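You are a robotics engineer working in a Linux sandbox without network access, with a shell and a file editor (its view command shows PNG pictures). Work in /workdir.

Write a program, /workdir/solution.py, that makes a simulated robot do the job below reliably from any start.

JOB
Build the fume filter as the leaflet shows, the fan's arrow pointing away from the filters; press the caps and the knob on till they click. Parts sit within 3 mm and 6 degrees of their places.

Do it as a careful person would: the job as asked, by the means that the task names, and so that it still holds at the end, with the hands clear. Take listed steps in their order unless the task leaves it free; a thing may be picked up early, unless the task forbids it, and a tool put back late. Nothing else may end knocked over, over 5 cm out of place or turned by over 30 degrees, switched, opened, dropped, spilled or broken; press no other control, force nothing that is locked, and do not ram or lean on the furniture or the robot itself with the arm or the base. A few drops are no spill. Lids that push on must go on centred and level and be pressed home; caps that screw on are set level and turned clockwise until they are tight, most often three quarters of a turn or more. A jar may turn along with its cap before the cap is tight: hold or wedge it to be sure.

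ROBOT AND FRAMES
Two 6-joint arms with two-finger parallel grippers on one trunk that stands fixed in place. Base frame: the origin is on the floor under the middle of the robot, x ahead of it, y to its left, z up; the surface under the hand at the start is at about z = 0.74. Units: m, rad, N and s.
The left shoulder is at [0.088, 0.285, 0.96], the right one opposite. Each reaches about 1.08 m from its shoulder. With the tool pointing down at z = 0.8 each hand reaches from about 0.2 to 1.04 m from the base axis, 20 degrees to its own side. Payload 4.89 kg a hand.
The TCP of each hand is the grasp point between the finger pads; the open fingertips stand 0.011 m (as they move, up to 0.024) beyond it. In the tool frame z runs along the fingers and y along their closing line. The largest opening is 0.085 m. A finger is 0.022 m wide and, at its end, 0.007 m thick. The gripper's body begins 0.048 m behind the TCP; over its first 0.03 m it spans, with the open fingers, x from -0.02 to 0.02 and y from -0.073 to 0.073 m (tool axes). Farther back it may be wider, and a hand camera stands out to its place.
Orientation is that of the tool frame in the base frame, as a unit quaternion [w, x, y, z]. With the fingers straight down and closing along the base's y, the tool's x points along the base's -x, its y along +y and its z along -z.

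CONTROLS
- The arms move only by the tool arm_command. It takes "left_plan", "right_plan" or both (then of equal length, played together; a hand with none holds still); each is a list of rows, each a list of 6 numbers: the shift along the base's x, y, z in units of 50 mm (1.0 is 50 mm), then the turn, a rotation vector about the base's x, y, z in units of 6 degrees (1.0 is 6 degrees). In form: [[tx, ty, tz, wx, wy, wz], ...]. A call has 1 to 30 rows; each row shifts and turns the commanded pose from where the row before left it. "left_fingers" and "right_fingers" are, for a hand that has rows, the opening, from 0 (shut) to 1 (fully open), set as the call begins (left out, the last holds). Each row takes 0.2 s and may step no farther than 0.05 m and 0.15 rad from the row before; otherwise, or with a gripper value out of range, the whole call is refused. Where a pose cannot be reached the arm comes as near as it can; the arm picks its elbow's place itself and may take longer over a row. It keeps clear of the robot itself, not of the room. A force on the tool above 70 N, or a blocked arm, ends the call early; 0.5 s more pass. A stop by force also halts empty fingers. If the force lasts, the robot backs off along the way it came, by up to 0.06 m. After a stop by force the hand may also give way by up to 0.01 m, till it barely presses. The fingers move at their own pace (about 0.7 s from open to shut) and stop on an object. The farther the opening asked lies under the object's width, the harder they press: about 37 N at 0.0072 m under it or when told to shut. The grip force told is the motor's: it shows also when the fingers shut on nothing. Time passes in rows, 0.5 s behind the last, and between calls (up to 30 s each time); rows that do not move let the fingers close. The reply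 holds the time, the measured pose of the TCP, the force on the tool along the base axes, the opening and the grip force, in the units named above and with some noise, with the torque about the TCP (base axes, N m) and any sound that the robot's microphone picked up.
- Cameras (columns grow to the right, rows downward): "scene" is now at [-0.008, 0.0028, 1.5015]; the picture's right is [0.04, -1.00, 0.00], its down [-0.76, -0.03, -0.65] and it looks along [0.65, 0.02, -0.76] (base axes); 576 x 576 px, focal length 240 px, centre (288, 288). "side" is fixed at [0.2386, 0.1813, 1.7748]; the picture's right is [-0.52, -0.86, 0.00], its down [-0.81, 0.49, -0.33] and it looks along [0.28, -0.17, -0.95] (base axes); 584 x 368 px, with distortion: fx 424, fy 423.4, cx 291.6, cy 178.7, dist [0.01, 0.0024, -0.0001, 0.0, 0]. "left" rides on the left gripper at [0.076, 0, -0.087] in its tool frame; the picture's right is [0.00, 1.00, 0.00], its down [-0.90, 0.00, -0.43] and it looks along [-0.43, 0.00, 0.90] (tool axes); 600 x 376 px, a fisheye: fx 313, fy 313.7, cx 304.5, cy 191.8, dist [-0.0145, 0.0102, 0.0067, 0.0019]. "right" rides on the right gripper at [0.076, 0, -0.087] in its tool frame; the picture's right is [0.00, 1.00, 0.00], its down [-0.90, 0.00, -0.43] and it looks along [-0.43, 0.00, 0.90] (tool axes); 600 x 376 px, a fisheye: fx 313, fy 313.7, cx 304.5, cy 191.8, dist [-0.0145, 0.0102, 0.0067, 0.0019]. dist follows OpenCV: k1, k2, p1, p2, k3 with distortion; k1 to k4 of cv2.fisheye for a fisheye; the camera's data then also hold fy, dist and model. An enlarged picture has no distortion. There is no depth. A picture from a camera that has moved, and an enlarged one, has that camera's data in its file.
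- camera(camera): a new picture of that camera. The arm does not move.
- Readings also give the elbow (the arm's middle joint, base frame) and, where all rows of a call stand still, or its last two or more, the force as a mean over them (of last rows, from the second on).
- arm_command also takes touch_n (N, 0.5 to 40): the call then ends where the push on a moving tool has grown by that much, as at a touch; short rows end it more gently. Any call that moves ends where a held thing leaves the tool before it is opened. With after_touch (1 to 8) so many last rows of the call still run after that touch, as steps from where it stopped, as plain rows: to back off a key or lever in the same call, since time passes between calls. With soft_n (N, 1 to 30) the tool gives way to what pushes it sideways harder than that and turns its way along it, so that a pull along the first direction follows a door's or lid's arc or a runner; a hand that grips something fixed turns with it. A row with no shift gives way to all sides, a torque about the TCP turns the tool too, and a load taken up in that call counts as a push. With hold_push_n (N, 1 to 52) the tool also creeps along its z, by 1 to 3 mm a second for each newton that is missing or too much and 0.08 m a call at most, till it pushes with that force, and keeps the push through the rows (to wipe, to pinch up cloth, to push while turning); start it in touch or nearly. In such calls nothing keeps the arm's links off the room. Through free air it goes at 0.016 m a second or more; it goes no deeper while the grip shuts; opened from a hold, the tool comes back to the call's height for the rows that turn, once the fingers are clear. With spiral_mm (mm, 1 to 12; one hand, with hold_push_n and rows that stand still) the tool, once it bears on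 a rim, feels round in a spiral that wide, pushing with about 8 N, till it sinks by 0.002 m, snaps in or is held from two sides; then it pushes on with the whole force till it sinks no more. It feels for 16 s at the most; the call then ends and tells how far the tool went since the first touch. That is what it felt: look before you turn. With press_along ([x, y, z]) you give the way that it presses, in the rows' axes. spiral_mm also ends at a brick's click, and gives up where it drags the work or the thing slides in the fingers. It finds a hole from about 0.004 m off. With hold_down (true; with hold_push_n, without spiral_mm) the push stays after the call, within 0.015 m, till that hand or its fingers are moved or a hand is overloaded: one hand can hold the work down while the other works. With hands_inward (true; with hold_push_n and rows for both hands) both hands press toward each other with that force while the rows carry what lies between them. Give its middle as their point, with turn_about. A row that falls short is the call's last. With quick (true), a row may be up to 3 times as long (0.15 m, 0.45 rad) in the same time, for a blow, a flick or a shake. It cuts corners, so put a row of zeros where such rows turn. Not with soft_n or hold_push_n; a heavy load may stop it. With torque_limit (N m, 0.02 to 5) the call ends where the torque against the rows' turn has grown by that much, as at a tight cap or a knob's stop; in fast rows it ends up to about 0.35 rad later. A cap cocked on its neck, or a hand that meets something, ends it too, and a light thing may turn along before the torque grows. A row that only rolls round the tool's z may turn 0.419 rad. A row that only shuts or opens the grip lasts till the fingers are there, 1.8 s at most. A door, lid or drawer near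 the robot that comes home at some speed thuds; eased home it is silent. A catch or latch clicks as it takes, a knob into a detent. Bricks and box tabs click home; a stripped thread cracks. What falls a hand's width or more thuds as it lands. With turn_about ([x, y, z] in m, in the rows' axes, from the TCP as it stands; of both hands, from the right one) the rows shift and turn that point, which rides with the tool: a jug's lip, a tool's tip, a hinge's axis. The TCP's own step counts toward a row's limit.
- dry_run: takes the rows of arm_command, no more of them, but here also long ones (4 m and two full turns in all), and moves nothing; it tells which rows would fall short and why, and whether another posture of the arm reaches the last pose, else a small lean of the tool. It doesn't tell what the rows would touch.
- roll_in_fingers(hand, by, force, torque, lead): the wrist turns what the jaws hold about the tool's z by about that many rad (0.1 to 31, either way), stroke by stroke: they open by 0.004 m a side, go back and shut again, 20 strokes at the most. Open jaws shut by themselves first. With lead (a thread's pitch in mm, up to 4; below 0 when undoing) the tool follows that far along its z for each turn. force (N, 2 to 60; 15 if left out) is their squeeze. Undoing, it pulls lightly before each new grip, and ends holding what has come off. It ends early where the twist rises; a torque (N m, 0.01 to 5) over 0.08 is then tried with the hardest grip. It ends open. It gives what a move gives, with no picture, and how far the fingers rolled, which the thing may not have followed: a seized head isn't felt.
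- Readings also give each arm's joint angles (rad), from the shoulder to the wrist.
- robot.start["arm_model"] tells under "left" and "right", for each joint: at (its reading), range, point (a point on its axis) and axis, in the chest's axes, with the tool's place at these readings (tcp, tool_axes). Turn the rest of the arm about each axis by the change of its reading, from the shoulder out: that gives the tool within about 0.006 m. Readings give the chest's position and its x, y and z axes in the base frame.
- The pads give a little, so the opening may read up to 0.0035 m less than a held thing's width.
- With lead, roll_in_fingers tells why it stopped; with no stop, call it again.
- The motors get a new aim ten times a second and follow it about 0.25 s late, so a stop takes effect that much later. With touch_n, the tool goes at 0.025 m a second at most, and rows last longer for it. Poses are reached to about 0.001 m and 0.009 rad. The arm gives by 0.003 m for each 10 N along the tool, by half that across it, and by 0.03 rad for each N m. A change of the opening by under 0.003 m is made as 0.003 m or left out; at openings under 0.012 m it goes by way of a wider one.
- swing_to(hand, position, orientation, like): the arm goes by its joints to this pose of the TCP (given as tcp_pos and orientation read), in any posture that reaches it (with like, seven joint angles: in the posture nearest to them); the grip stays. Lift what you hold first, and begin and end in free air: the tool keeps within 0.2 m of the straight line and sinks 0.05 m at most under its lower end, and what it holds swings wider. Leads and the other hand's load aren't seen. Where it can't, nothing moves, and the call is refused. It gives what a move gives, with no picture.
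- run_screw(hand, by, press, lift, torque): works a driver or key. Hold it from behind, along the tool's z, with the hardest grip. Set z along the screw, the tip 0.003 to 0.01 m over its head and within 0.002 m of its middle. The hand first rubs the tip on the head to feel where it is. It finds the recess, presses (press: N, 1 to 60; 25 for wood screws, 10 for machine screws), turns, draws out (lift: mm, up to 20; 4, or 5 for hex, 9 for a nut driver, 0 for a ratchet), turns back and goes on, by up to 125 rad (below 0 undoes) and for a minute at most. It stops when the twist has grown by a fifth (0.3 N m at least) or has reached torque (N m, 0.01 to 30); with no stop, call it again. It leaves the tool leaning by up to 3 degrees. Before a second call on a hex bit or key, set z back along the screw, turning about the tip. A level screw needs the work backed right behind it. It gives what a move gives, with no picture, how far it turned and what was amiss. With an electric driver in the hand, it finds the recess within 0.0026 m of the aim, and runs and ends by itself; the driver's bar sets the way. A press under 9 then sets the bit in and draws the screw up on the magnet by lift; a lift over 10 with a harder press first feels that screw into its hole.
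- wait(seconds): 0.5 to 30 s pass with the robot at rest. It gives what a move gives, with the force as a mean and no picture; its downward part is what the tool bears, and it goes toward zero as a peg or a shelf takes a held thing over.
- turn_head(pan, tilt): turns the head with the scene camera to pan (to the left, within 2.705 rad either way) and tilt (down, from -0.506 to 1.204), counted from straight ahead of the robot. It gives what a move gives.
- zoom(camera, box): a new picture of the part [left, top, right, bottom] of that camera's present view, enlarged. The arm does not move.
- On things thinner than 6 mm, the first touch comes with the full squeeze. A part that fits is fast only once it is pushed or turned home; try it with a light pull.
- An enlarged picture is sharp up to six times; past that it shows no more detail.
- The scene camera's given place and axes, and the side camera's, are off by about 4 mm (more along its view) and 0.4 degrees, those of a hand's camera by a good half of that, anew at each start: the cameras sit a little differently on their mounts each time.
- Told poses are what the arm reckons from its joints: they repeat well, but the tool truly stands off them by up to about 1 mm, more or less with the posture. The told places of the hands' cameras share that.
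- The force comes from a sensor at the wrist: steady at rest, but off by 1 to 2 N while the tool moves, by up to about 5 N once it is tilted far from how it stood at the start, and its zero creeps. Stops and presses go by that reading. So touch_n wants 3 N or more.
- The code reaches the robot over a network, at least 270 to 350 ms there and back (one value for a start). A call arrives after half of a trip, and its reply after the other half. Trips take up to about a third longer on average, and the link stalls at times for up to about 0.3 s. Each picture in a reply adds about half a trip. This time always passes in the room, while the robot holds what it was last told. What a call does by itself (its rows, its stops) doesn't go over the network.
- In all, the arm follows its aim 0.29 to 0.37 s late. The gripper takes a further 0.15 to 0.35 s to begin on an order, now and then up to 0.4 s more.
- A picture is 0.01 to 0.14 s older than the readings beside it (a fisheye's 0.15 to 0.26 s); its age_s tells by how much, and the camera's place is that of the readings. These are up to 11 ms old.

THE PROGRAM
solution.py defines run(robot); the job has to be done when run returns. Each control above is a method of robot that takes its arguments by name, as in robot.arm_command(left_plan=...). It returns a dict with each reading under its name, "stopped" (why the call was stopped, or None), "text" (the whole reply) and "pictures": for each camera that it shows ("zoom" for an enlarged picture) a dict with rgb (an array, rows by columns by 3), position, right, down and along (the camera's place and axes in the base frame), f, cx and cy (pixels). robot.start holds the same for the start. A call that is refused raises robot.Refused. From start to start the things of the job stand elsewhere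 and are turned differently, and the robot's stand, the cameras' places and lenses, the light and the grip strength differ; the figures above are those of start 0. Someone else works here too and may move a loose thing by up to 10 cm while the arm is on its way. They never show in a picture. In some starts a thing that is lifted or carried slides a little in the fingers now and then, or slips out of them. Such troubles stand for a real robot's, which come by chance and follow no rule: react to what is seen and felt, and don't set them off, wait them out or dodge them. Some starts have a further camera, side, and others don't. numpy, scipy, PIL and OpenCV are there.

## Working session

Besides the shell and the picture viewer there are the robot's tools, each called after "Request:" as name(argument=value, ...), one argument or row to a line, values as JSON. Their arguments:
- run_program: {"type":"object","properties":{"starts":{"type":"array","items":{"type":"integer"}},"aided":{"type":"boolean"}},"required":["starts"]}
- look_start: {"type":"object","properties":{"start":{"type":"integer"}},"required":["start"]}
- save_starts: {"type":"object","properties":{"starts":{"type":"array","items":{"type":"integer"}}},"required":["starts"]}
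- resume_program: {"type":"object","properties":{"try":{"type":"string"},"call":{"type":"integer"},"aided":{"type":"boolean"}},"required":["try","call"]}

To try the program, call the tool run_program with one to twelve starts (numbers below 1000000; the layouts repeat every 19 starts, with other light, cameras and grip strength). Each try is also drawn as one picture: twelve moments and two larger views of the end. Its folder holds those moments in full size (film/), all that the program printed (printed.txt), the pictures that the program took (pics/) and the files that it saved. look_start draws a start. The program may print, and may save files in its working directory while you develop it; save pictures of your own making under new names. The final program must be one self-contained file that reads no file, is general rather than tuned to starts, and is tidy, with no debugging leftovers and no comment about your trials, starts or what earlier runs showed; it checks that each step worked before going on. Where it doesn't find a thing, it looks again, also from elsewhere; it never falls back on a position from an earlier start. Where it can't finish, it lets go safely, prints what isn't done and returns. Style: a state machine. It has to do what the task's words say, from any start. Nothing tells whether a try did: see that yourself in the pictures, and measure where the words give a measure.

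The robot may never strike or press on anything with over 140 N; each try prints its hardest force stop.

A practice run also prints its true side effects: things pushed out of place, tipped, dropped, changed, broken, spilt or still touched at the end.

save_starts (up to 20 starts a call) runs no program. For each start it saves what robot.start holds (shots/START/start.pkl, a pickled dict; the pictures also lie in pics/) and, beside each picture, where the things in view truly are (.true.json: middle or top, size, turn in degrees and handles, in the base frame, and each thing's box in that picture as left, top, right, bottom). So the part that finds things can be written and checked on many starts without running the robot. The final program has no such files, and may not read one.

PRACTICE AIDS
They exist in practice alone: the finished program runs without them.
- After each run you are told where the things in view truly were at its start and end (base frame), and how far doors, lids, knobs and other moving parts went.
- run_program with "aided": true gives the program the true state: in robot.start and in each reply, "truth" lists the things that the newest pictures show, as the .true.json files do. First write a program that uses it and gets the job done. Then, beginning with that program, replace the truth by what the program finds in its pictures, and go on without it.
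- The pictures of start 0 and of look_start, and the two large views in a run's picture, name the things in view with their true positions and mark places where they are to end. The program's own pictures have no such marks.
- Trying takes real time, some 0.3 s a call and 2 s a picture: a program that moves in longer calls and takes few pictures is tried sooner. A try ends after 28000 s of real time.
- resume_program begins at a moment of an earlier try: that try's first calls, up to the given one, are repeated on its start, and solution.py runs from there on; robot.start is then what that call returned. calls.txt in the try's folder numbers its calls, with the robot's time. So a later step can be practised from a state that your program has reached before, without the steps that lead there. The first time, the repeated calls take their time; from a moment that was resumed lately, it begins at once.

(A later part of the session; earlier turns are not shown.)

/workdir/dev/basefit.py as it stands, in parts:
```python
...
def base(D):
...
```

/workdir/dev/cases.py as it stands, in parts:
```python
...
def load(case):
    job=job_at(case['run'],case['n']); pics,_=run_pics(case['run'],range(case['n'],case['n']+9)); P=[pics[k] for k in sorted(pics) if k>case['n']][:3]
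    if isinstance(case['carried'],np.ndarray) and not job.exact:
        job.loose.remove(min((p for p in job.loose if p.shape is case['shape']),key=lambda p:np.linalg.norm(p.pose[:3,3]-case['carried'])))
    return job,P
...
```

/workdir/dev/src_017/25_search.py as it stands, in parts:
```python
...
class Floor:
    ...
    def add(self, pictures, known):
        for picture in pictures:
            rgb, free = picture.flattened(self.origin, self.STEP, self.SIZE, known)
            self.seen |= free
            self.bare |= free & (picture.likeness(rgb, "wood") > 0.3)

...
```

View /workdir/runs/036_start277/film.png

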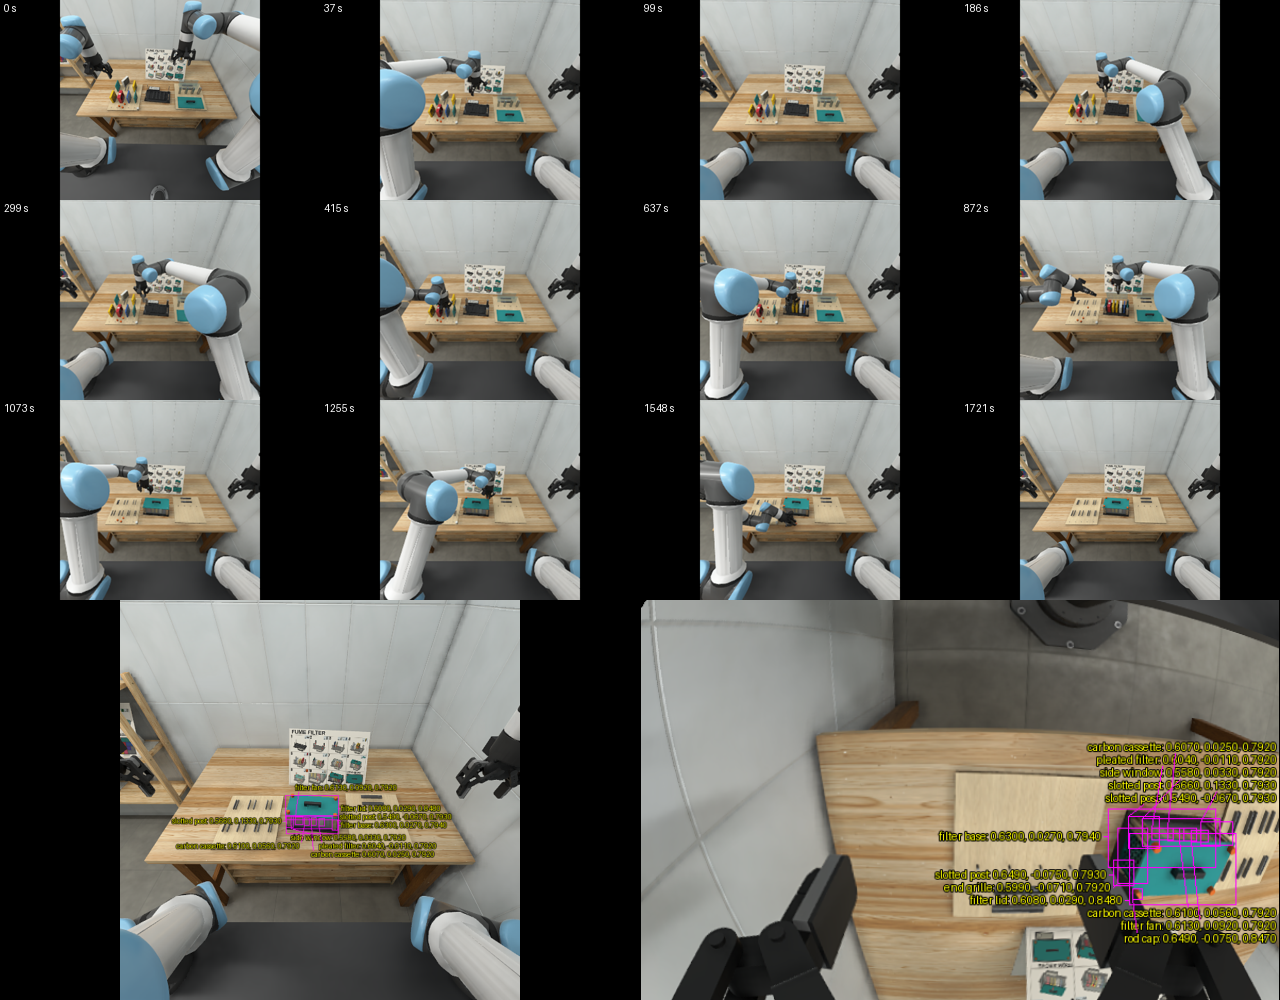

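```bash
cd /workdir && cat > dev/endcheck.py <<'EOF'
"""stdin: start: base(x y yaw) then 15 x (x y z yaw) in the order of the truth list"""
import sys, numpy as np
K = 'post post post post window grille window grille screen pleated carbon carbon fan lid cap'.split()
R = [(x, y) for x in (-100, 100) for y in (-50, 50)]
S = dict(post=(R, 793, 90, 0), window=([(0, 50), (0, -50)], 792.5, 180, 90), grille=([(100, 0), (-100, 0)], 792.5, 180, 0), screen=([(-71.5, 0)], 792, 180, 0),
         pleated=([(-39.5, 0)], 792, 180, 0), carbon=([(-4.5, 0), (27.5, 0)], 792, 180, 0), fan=([(64, 0)], 792, 360, 0), lid=([(0, 0)], 848, 180, 0), cap=(R, 847, 1e-9, 0))
for line in sys.stdin:
    n, rest = line.split(':'); v = np.array(rest.split(), float); (bx, by, a), P = v[:3], v[3:].reshape(15, 4)
    c, s = np.cos(np.radians(a)), np.sin(np.radians(a)); worst, ang, used = (0, ''), (0, ''), set()
    for k, (x, y, z, yaw) in zip(K, P):
        p = np.array([c * (x - bx) + s * (y - by), -s * (x - bx) + c * (y - by) - 22]); seats, z0, per, off = S[k]
        i = np.linalg.norm(p - seats, axis=1).argmin(); used.add((k, i))
        worst = max(worst, (round(float(np.linalg.norm([*(p - seats[i]), z - z0])), 1), k)); ang = max(ang, (round(float(abs((yaw - a - off + per / 2) % per - per / 2)), 1), k))
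    print(n, 'worst mm', worst, 'worst deg', ang, 'seats filled', len(used))
EOF
python3 dev/endcheck.py <<'EOF'
266: 600 23 -87 578 -79 793 -86 678 -73 793 -87 667 127 793 -87 567 121 793 -88 673 27 792 3 628 -76 792 -87 572 21 792 3 617 124 792 -87 618 95 792 -87 620 64 792 -87 623 -3 792 -87 622 28 792 -87 626 -40 792 -87 623 24 848 -87 678 -73 847 0
267: 736 80 -4 841 144 793 -94 642 159 793 -94 834 45 793 -95 634 59 793 -95 742 151 792 -94 837 94 792 176 733 51 792 -94 639 109 792 176 666 107 792 176 699 105 792 175 765 100 792 176 733 102 792 176 801 97 792 -4 738 102 848 176 634 59 847 0
268: 747 -13 -88 716 86 793 -88 816 89 793 -84 823 -110 793 -89 723 -114 793 -88 820 -10 792 2 773 -112 792 -88 719 -14 792 2 766 87 792 -89 767 59 792 -88 768 27 792 92 770 -40 792 -88 769 -8 792 -88 771 -77 792 -88 770 -12 848 -88 816 90 847 0
269: 806 39 -83 864 148 793 -82 890 -50 793 -83 791 -64 793 -84 765 135 793 -83 877 49 792 7 815 140 792 98 778 35 792 8 841 -57 792 -82 818 113 792 -82 822 81 792 -82 827 47 792 -83 831 14 792 -83 836 -22 792 -83 828 42 848 97 791 -64 847 0
270: 698 26 -86 663 124 793 -86 763 131 793 -86 776 -69 793 -86 676 -75 793 -87 770 30 792 4 727 -72 792 -86 670 24 792 4 713 128 792 -86 715 99 792 -86 717 67 792 94 721 0 792 -86 719 32 792 -86 725 -36 792 -86 721 28 848 -86 663 124 847 0
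271: 753 -3 -171 665 -90 793 -82 863 -58 793 -81 847 41 793 -81 650 9 793 -81 763 -74 792 99 658 -40 792 -171 749 25 792 99 855 -9 792 -171 827 -13 792 -171 795 -18 792 9 729 -28 792 -171 761 -23 792 -171 693 -35 792 -171 756 -24 848 9 665 -89 847 0
272: 825 -132 -95 905 -39 793 -94 888 -237 793 -96 805 -30 793 -96 789 -229 793 -94 897 -139 792 175 839 -233 792 -95 797 -130 792 175 855 -35 792 -95 852 -63 792 -95 850 -95 792 -95 846 -130 792 -95 844 -162 792 -95 841 -198 792 -95 847 -134 848 85 905 -38 847 0
273: 811 -23 -88 780 76 793 -88 879 80 793 -87 888 -120 793 -88 788 -124 793 -88 883 -20 792 2 838 -122 792 -88 784 -24 792 2 830 77 792 -88 831 49 792 -88 832 18 792 -88 834 -50 792 -88 833 -17 792 -88 836 -86 792 -88 834 -22 848 -88 779 76 847 0
274: 682 15 -93 649 -83 793 -93 749 -88 793 -93 760 111 793 -94 660 117 793 86 755 12 792 -3 710 113 792 -93 654 17 792 -3 699 -85 792 -93 708 85 792 -93 707 54 792 -93 702 -13 792 -93 705 19 792 -93 701 -49 792 -93 705 15 848 87 760 111 847 0
275: 632 -70 -90 704 31 793 -180 704 -170 793 -90 604 30 793 -89 605 -170 793 -1 704 -69 792 -180 655 30 792 -90 604 -69 792 180 655 -169 792 -90 654 2 792 -90 654 -30 792 -90 654 -65 792 -90 654 -98 792 -90 655 -134 792 -90 654 -69 848 90 704 30 847 0
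276: 683 46 -89 656 -54 793 -89 756 -53 793 -89 754 147 793 -89 654 146 793 -90 755 47 792 -179 706 -53 792 -90 654 46 792 0 704 147 792 -90 703 118 792 -90 705 86 792 -89 705 19 792 -89 705 51 792 -89 706 -17 792 -90 705 47 848 91 754 147 847 0
277: 630 27 85 549 -67 793 -95 649 -75 793 -95 666 124 793 -93 566 133 793 -95 658 24 792 -5 617 128 792 -95 558 33 792 -5 599 -71 792 -95 601 -43 792 -95 604 -11 792 -95 610 56 792 -95 607 25 792 -95 613 92 792 85 608 29 848 -95 649 -75 847 0
EOF
ls runs/036_start266/pics | tail -4; cat > dev/last.py <<'EOF'
import sys, glob, cv2, numpy as np
run, back = sys.argv[1], int(sys.argv[2]); tiles = []
for d in sorted(glob.glob(f'/workdir/runs/{run}_start*')):
    f = sorted(glob.glob(d + '/pics/*.png') + glob.glob(d + '/pics/*.jpg'), key=lambda f: int(f.split('/')[-1].split('_')[0]))[-back]
    im = cv2.resize((255 * (cv2.imread(f) / 255) ** .75).astype(np.uint8), (330, 330), interpolation=cv2.INTER_AREA)
    cv2.putText(im, d[-3:], (5, 22), 0, .8, (0, 255, 255), 2); tiles.append(im)
tiles += [tiles[0] * 0] * (-len(tiles) % 4)
cv2.imwrite(f'/workdir/pics/last{back}.png', np.vstack([np.hstack(tiles[i:i + 4]) for i in range(0, len(tiles), 4)]))
EOF
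python3 dev/last.py 036 1; python3 dev/last.py 036 4
```

```text
266 worst mm (1.2, 'window') worst deg (1.0, 'post') seats filled 15
267 worst mm (1.6, 'window') worst deg (1.0, 'post') seats filled 15
268 worst mm (1.3, 'window') worst deg (4.0, 'post') seats filled 15
269 worst mm (1.6, 'post') worst deg (1.0, 'window') seats filled 15
270 worst mm (1.3, 'post') worst deg (1.0, 'post') seats filled 15
271 worst mm (1.4, 'window') worst deg (1.0, 'post') seats filled 15
272 worst mm (1.4, 'carbon') worst deg (1.0, 'post') seats filled 15
273 worst mm (1.6, 'post') worst deg (1.0, 'post') seats filled 15
274 worst mm (1.5, 'lid') worst deg (1.0, 'post') seats filled 15
275 worst mm (1.5, 'grille') worst deg (1.0, 'post') seats filled 15
276 worst mm (1.2, 'window') worst deg (1.0, 'window') seats filled 15
277 worst mm (1.1, 'screen') worst deg (2.0, 'post') seats filled 15
623_zoom.json
623_zoom.png
636_zoom.json
636_zoom.png
```

View /workdir/pics/last1.png

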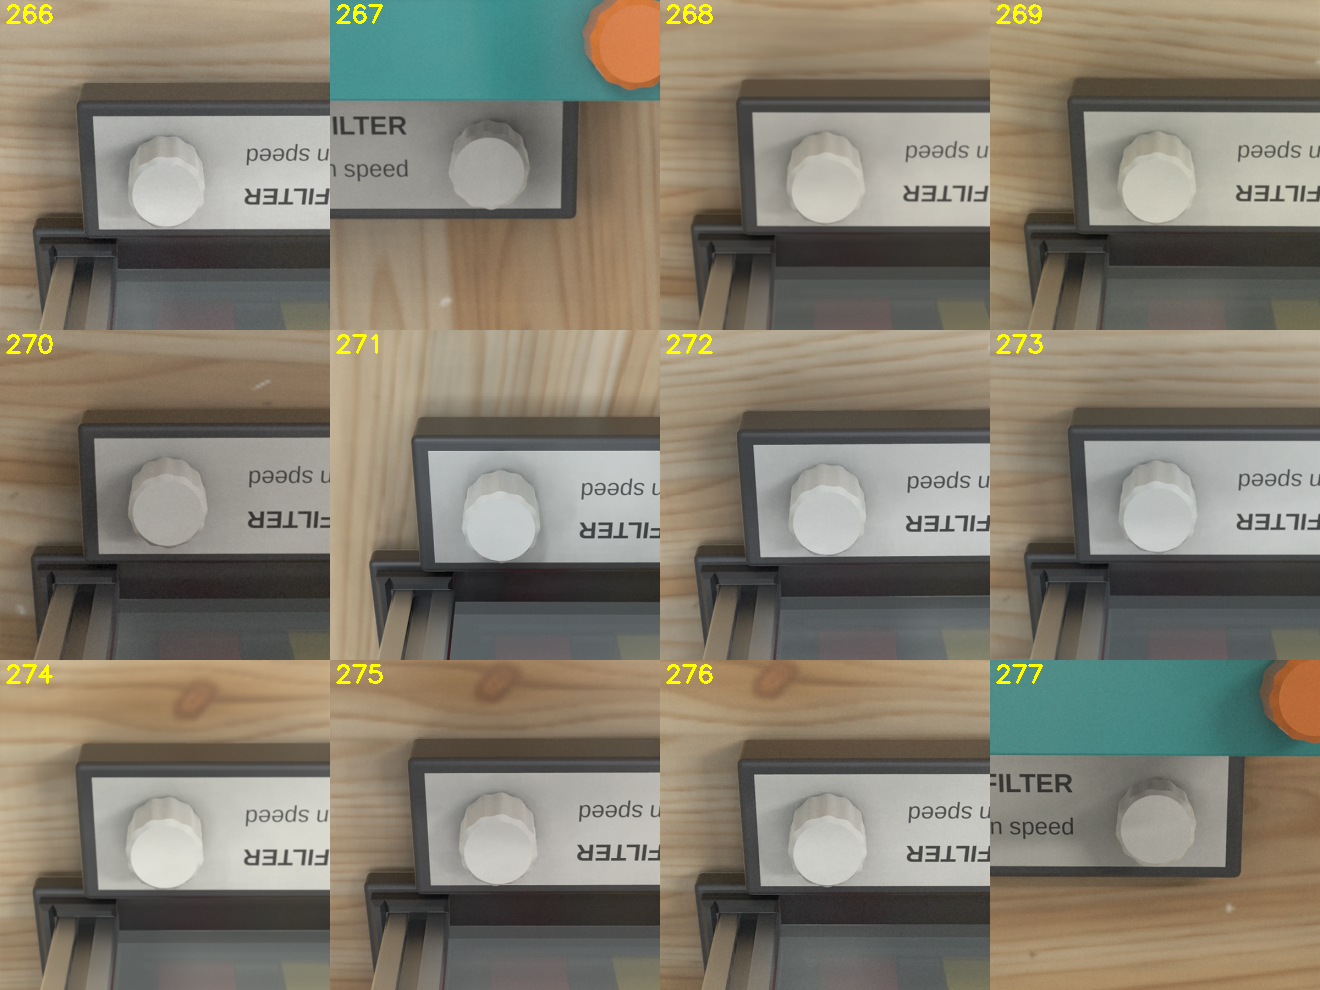

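```bash
cd /workdir && cat > dev/endcrop.py <<'EOF'
import sys, glob, cv2, numpy as np
run = sys.argv[1]; tiles = []
for d in sorted(glob.glob(f'/workdir/runs/{run}_start*')):
    im = cv2.imread(sorted(glob.glob(d + '/film/*.png'))[-1]); b, g, r = im.astype(int).transpose(2, 0, 1)
    m = ((g > r * 1.6) & (b > r * 1.5) & (np.abs(g - b) < 18) & (g > 50)).astype(np.uint8)
    _, _, st, c = cv2.connectedComponentsWithStats(m); x, y = c[1 + st[1:, 4].argmax()].astype(int)
    t = cv2.resize(im[y - 45:y + 55, x - 50:x + 50], (330, 330), interpolation=cv2.INTER_CUBIC)
    cv2.putText(t, d[-3:], (5, 22), 0, .8, (0, 255, 255), 2); tiles.append(t)
    calls = [l.split() for l in open(d + '/calls.txt')]; s = ''.join(c[3][0] for c in calls)
    import re
    print(d[-3:], 'searches at', [(m.start() + 1, calls[m.start()][1]) for m in re.finditer('a{2,}za{1,2}za{1,2}z(?!z)', s) if m.start() > 48], 'head', s.count('t'))
tiles += [tiles[0] * 0] * (-len(tiles) % 4)
cv2.imwrite('/workdir/pics/endcrop.png', np.vstack([np.hstack(tiles[i:i + 4]) for i in range(0, len(tiles), 4)]))
EOF
python3 dev/endcrop.py 036; cat runs/036_start266/pics/636_zoom.json | head -c 600
```

```text
266 searches at [(399, '995.3'), (494, '1220.2')] head 1
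267 searches at [(448, '1106.5'), (469, '1172.5'), (554, '1413.0')] head 1
268 searches at [] head 1
269 searches at [(282, '691.2'), (334, '834.6'), (417, '1045.2'), (465, '1153.2'), (596, '1461.2'), (616, '1516.7')] head 1
270 searches at [(351, '855.6')] head 1
271 searches at [(491, '1140.4')] head 1
272 searches at [(490, '1137.0')] head 1
273 searches at [(283, '722.0'), (405, '1026.3'), (533, '1340.1'), (560, '1416.6')] head 1
274 searches at [(114, '299.9')] head 1
275 searches at [(74, '207.4'), (91, '269.0'), (275, '685.5'), (370, '902.0')] head 1
276 searches at [] head 1
277 searches at [(442, '1044.3'), (585, '1344.5')] head 1
{"position": [0.4445, -0.0608, 0.9719], "right": [-0.0519, 0.9986, 0.0015], "down": [0.8142, 0.0415, 0.579], "along": [0.5782, 0.0313, -0.8153], "f": 1385.9, "cx": 289.9, "cy": 625.2, "age_s": 0.238}
```

View /workdir/pics/endcrop.png

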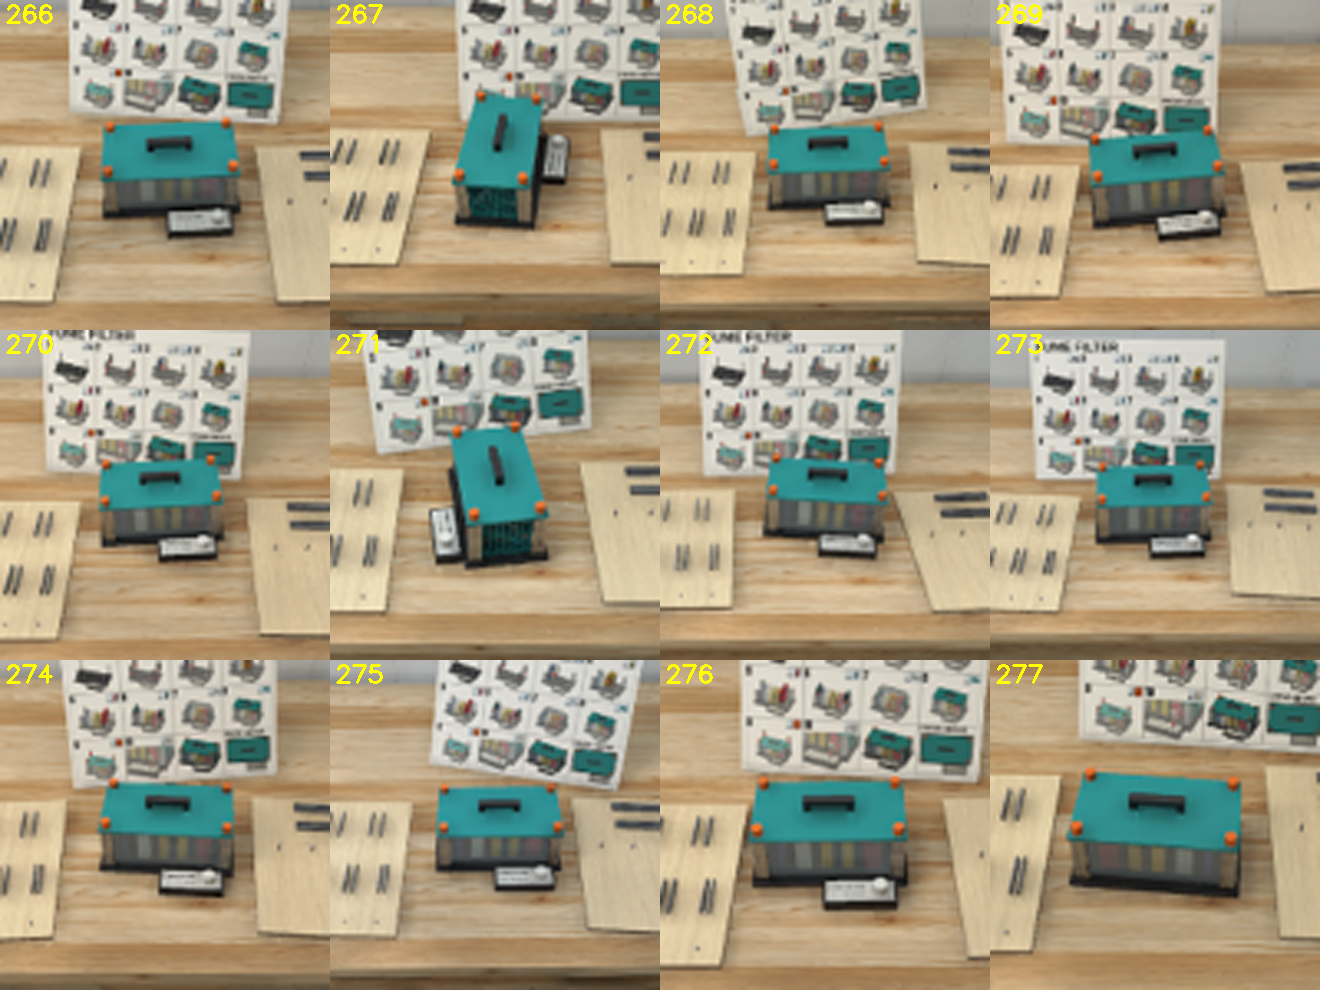

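```bash
cd /workdir && cat > dev/episodes.py <<'EOF'
"""wide searches after the survey in final-build runs: what preceded them"""
import sys, glob, json, re, cv2, numpy as np
run = sys.argv[1]; tiles = []
for d in sorted(glob.glob(f'/workdir/runs/{run}_start*')):
    calls = [l.split() for l in open(d + '/calls.txt')]; s = ''.join(c[3][0] for c in calls)
    zs = [i for i, c in enumerate(s) if c == 'z']
    fs = sorted(glob.glob(d + '/pics/*_zoom.json'), key=lambda f: int(f.split('/')[-1].split('_')[0])); assert len(fs) == len(zs), (len(fs), len(zs))
    J = [json.load(open(f)) for f in fs]; k = 20
    while k < len(J) - 2:
        if all(J[k + i]['position'][2] > 1.085 and J[k + i]['f'] < 1000 for i in range(3)) and zs[k + 2] - zs[k] <= 6:
            print(d[-3:], 'call', zs[k] + 1, calls[zs[k]][1], 's; before:', s[zs[k - 4]:zs[k]], [round(float(calls[i][1]) - float(calls[i - 1][1]), 1) for i in range(zs[k - 1] + 1, zs[k])])
            for f in (fs[k - 1], fs[k + 1]):
                im = cv2.resize((255 * (cv2.imread(f[:-4] + 'png') / 255) ** .75).astype(np.uint8), (220, 220), interpolation=cv2.INTER_AREA)
                cv2.putText(im, f'{d[-3:]}:{zs[k] + 1}', (3, 16), 0, .55, (0, 255, 255), 2); tiles.append(im)
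            k += 2
        k += 1
tiles += [tiles[0] * 0] * (-len(tiles) % 6)
cv2.imwrite('/workdir/pics/episodes.png', np.vstack([np.hstack(tiles[i:i + 6]) for i in range(0, len(tiles), 6)]))
EOF
python3 dev/episodes.py 036
```

```text
266 call 502 1239.4 s; before: zzaaaaaaaaaaaazazaaaaaaaa [4.2, 6.1, 2.6, 1.3, 2.4, 1.3, 1.6, 3.5]
267 call 456 1125.5 s; before: zzaaaaaaaaaaaazazaaaaaaaa [4.2, 6.1, 2.5, 1.2, 2.5, 1.2, 1.7, 3.4]
267 call 475 1189.1 s; before: zazazaaaaazaaaaaa [6.8, 6.1, 2.6, 1.5, 2.2, 3.8]
267 call 560 1429.7 s; before: zazaaaaaaazaaaaazaaaaaa [4.9, 6.0, 2.7, 1.4, 2.4, 3.8]
269 call 296 728.6 s; before: zazzaaaaaaaaaaazaa [7.2, 5.0]
269 call 345 858.6 s; before: zaaaaaaaaazaaaaaazaazaaaaaaaaaaa [4.3, 2.3, 3.0, 2.5, 1.2, 2.1, 2.6, 2.4, 1.2, 1.9, 4.4]
269 call 428 1069.0 s; before: zzaaaaaaaaaaazaazaaaaaaaaaaa [4.6, 2.4, 2.4, 2.9, 2.6, 1.2, 2.0, 2.4, 1.2, 1.9, 4.4]
269 call 467 1158.1 s; before: zazaaaaaaaaaaaaazzaa [5.9, 4.5]
269 call 609 1491.2 s; before: zazzaaaaaaaaaaaza [5.6]
269 call 624 1535.6 s; before: zazazazaaaaaaaa [6.2, 6.0, 2.8, 1.1, 2.6, 1.1, 1.6, 3.4]
270 call 361 879.6 s; before: zzaaaaaaaaaaaaaaazaazaaaaaaaaaa [4.5, 3.0, 2.4, 1.2, 2.3, 1.9, 2.6, 1.2, 2.1, 7.0]
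271 call 508 1178.7 s; before: zazzaaaaaaaaaaaaaaaza [5.6]
272 call 499 1157.0 s; before: zzaaaaaaaaaaazaazaaaaaaaaa [3.8, 2.2, 5.9, 2.5, 1.0, 2.3, 1.1, 1.4, 3.3]
273 call 290 741.7 s; before: zazaaaaaaazzaaaaaaa [2.1, 2.9, 1.1, 2.1, 7.0, 1.2, 5.0]
273 call 407 1031.7 s; before: zazaaaaaaaaaaaaazzaa [4.8, 5.0]
273 call 546 1370.8 s; before: zazzaaaaaaaaaaaza [5.9]
273 call 570 1442.8 s; before: zazazaaaaaazaaaaaaaaaa [4.4, 6.1, 2.6, 1.2, 2.2, 3.9, 2.4, 1.2, 2.1, 4.2]
274 call 129 335.1 s; before: zazzaaaaaaaaaaaazaa [5.5, 4.5]
275 call 84 228.5 s; before: zzaaaaaaaaaaazazaaaaaaaaaa [5.0, 3.1, 2.3, 1.1, 2.1, 2.3, 2.5, 1.0, 1.9, 4.5]
275 call 101 290.9 s; before: zazazazaaaaaaaaaa [4.8, 3.1, 2.5, 1.0, 2.1, 2.7, 2.5, 1.1, 1.9, 4.7]
275 call 287 717.5 s; before: zzazzaaaaaaaaaaaa [2.1, 3.1, 3.1, 3.1, 3.1, 3.1, 1.5, 2.3, 1.1, 1.9, 4.7, 4.7]
275 call 379 919.9 s; before: zzaaaaaaaaaazaazaaaaaaaaa [3.9, 2.9, 2.3, 1.1, 1.7, 2.3, 1.1, 1.9, 4.3]
277 call 457 1078.9 s; before: zaaaaaaaazaazaaaaaaaaaaaaaza [4.5]
277 call 592 1363.5 s; before: zzaaaaaaaaaazaazaaaaaaa [3.1, 3.8, 2.4, 1.2, 1.8, 5.0, 4.5]
```

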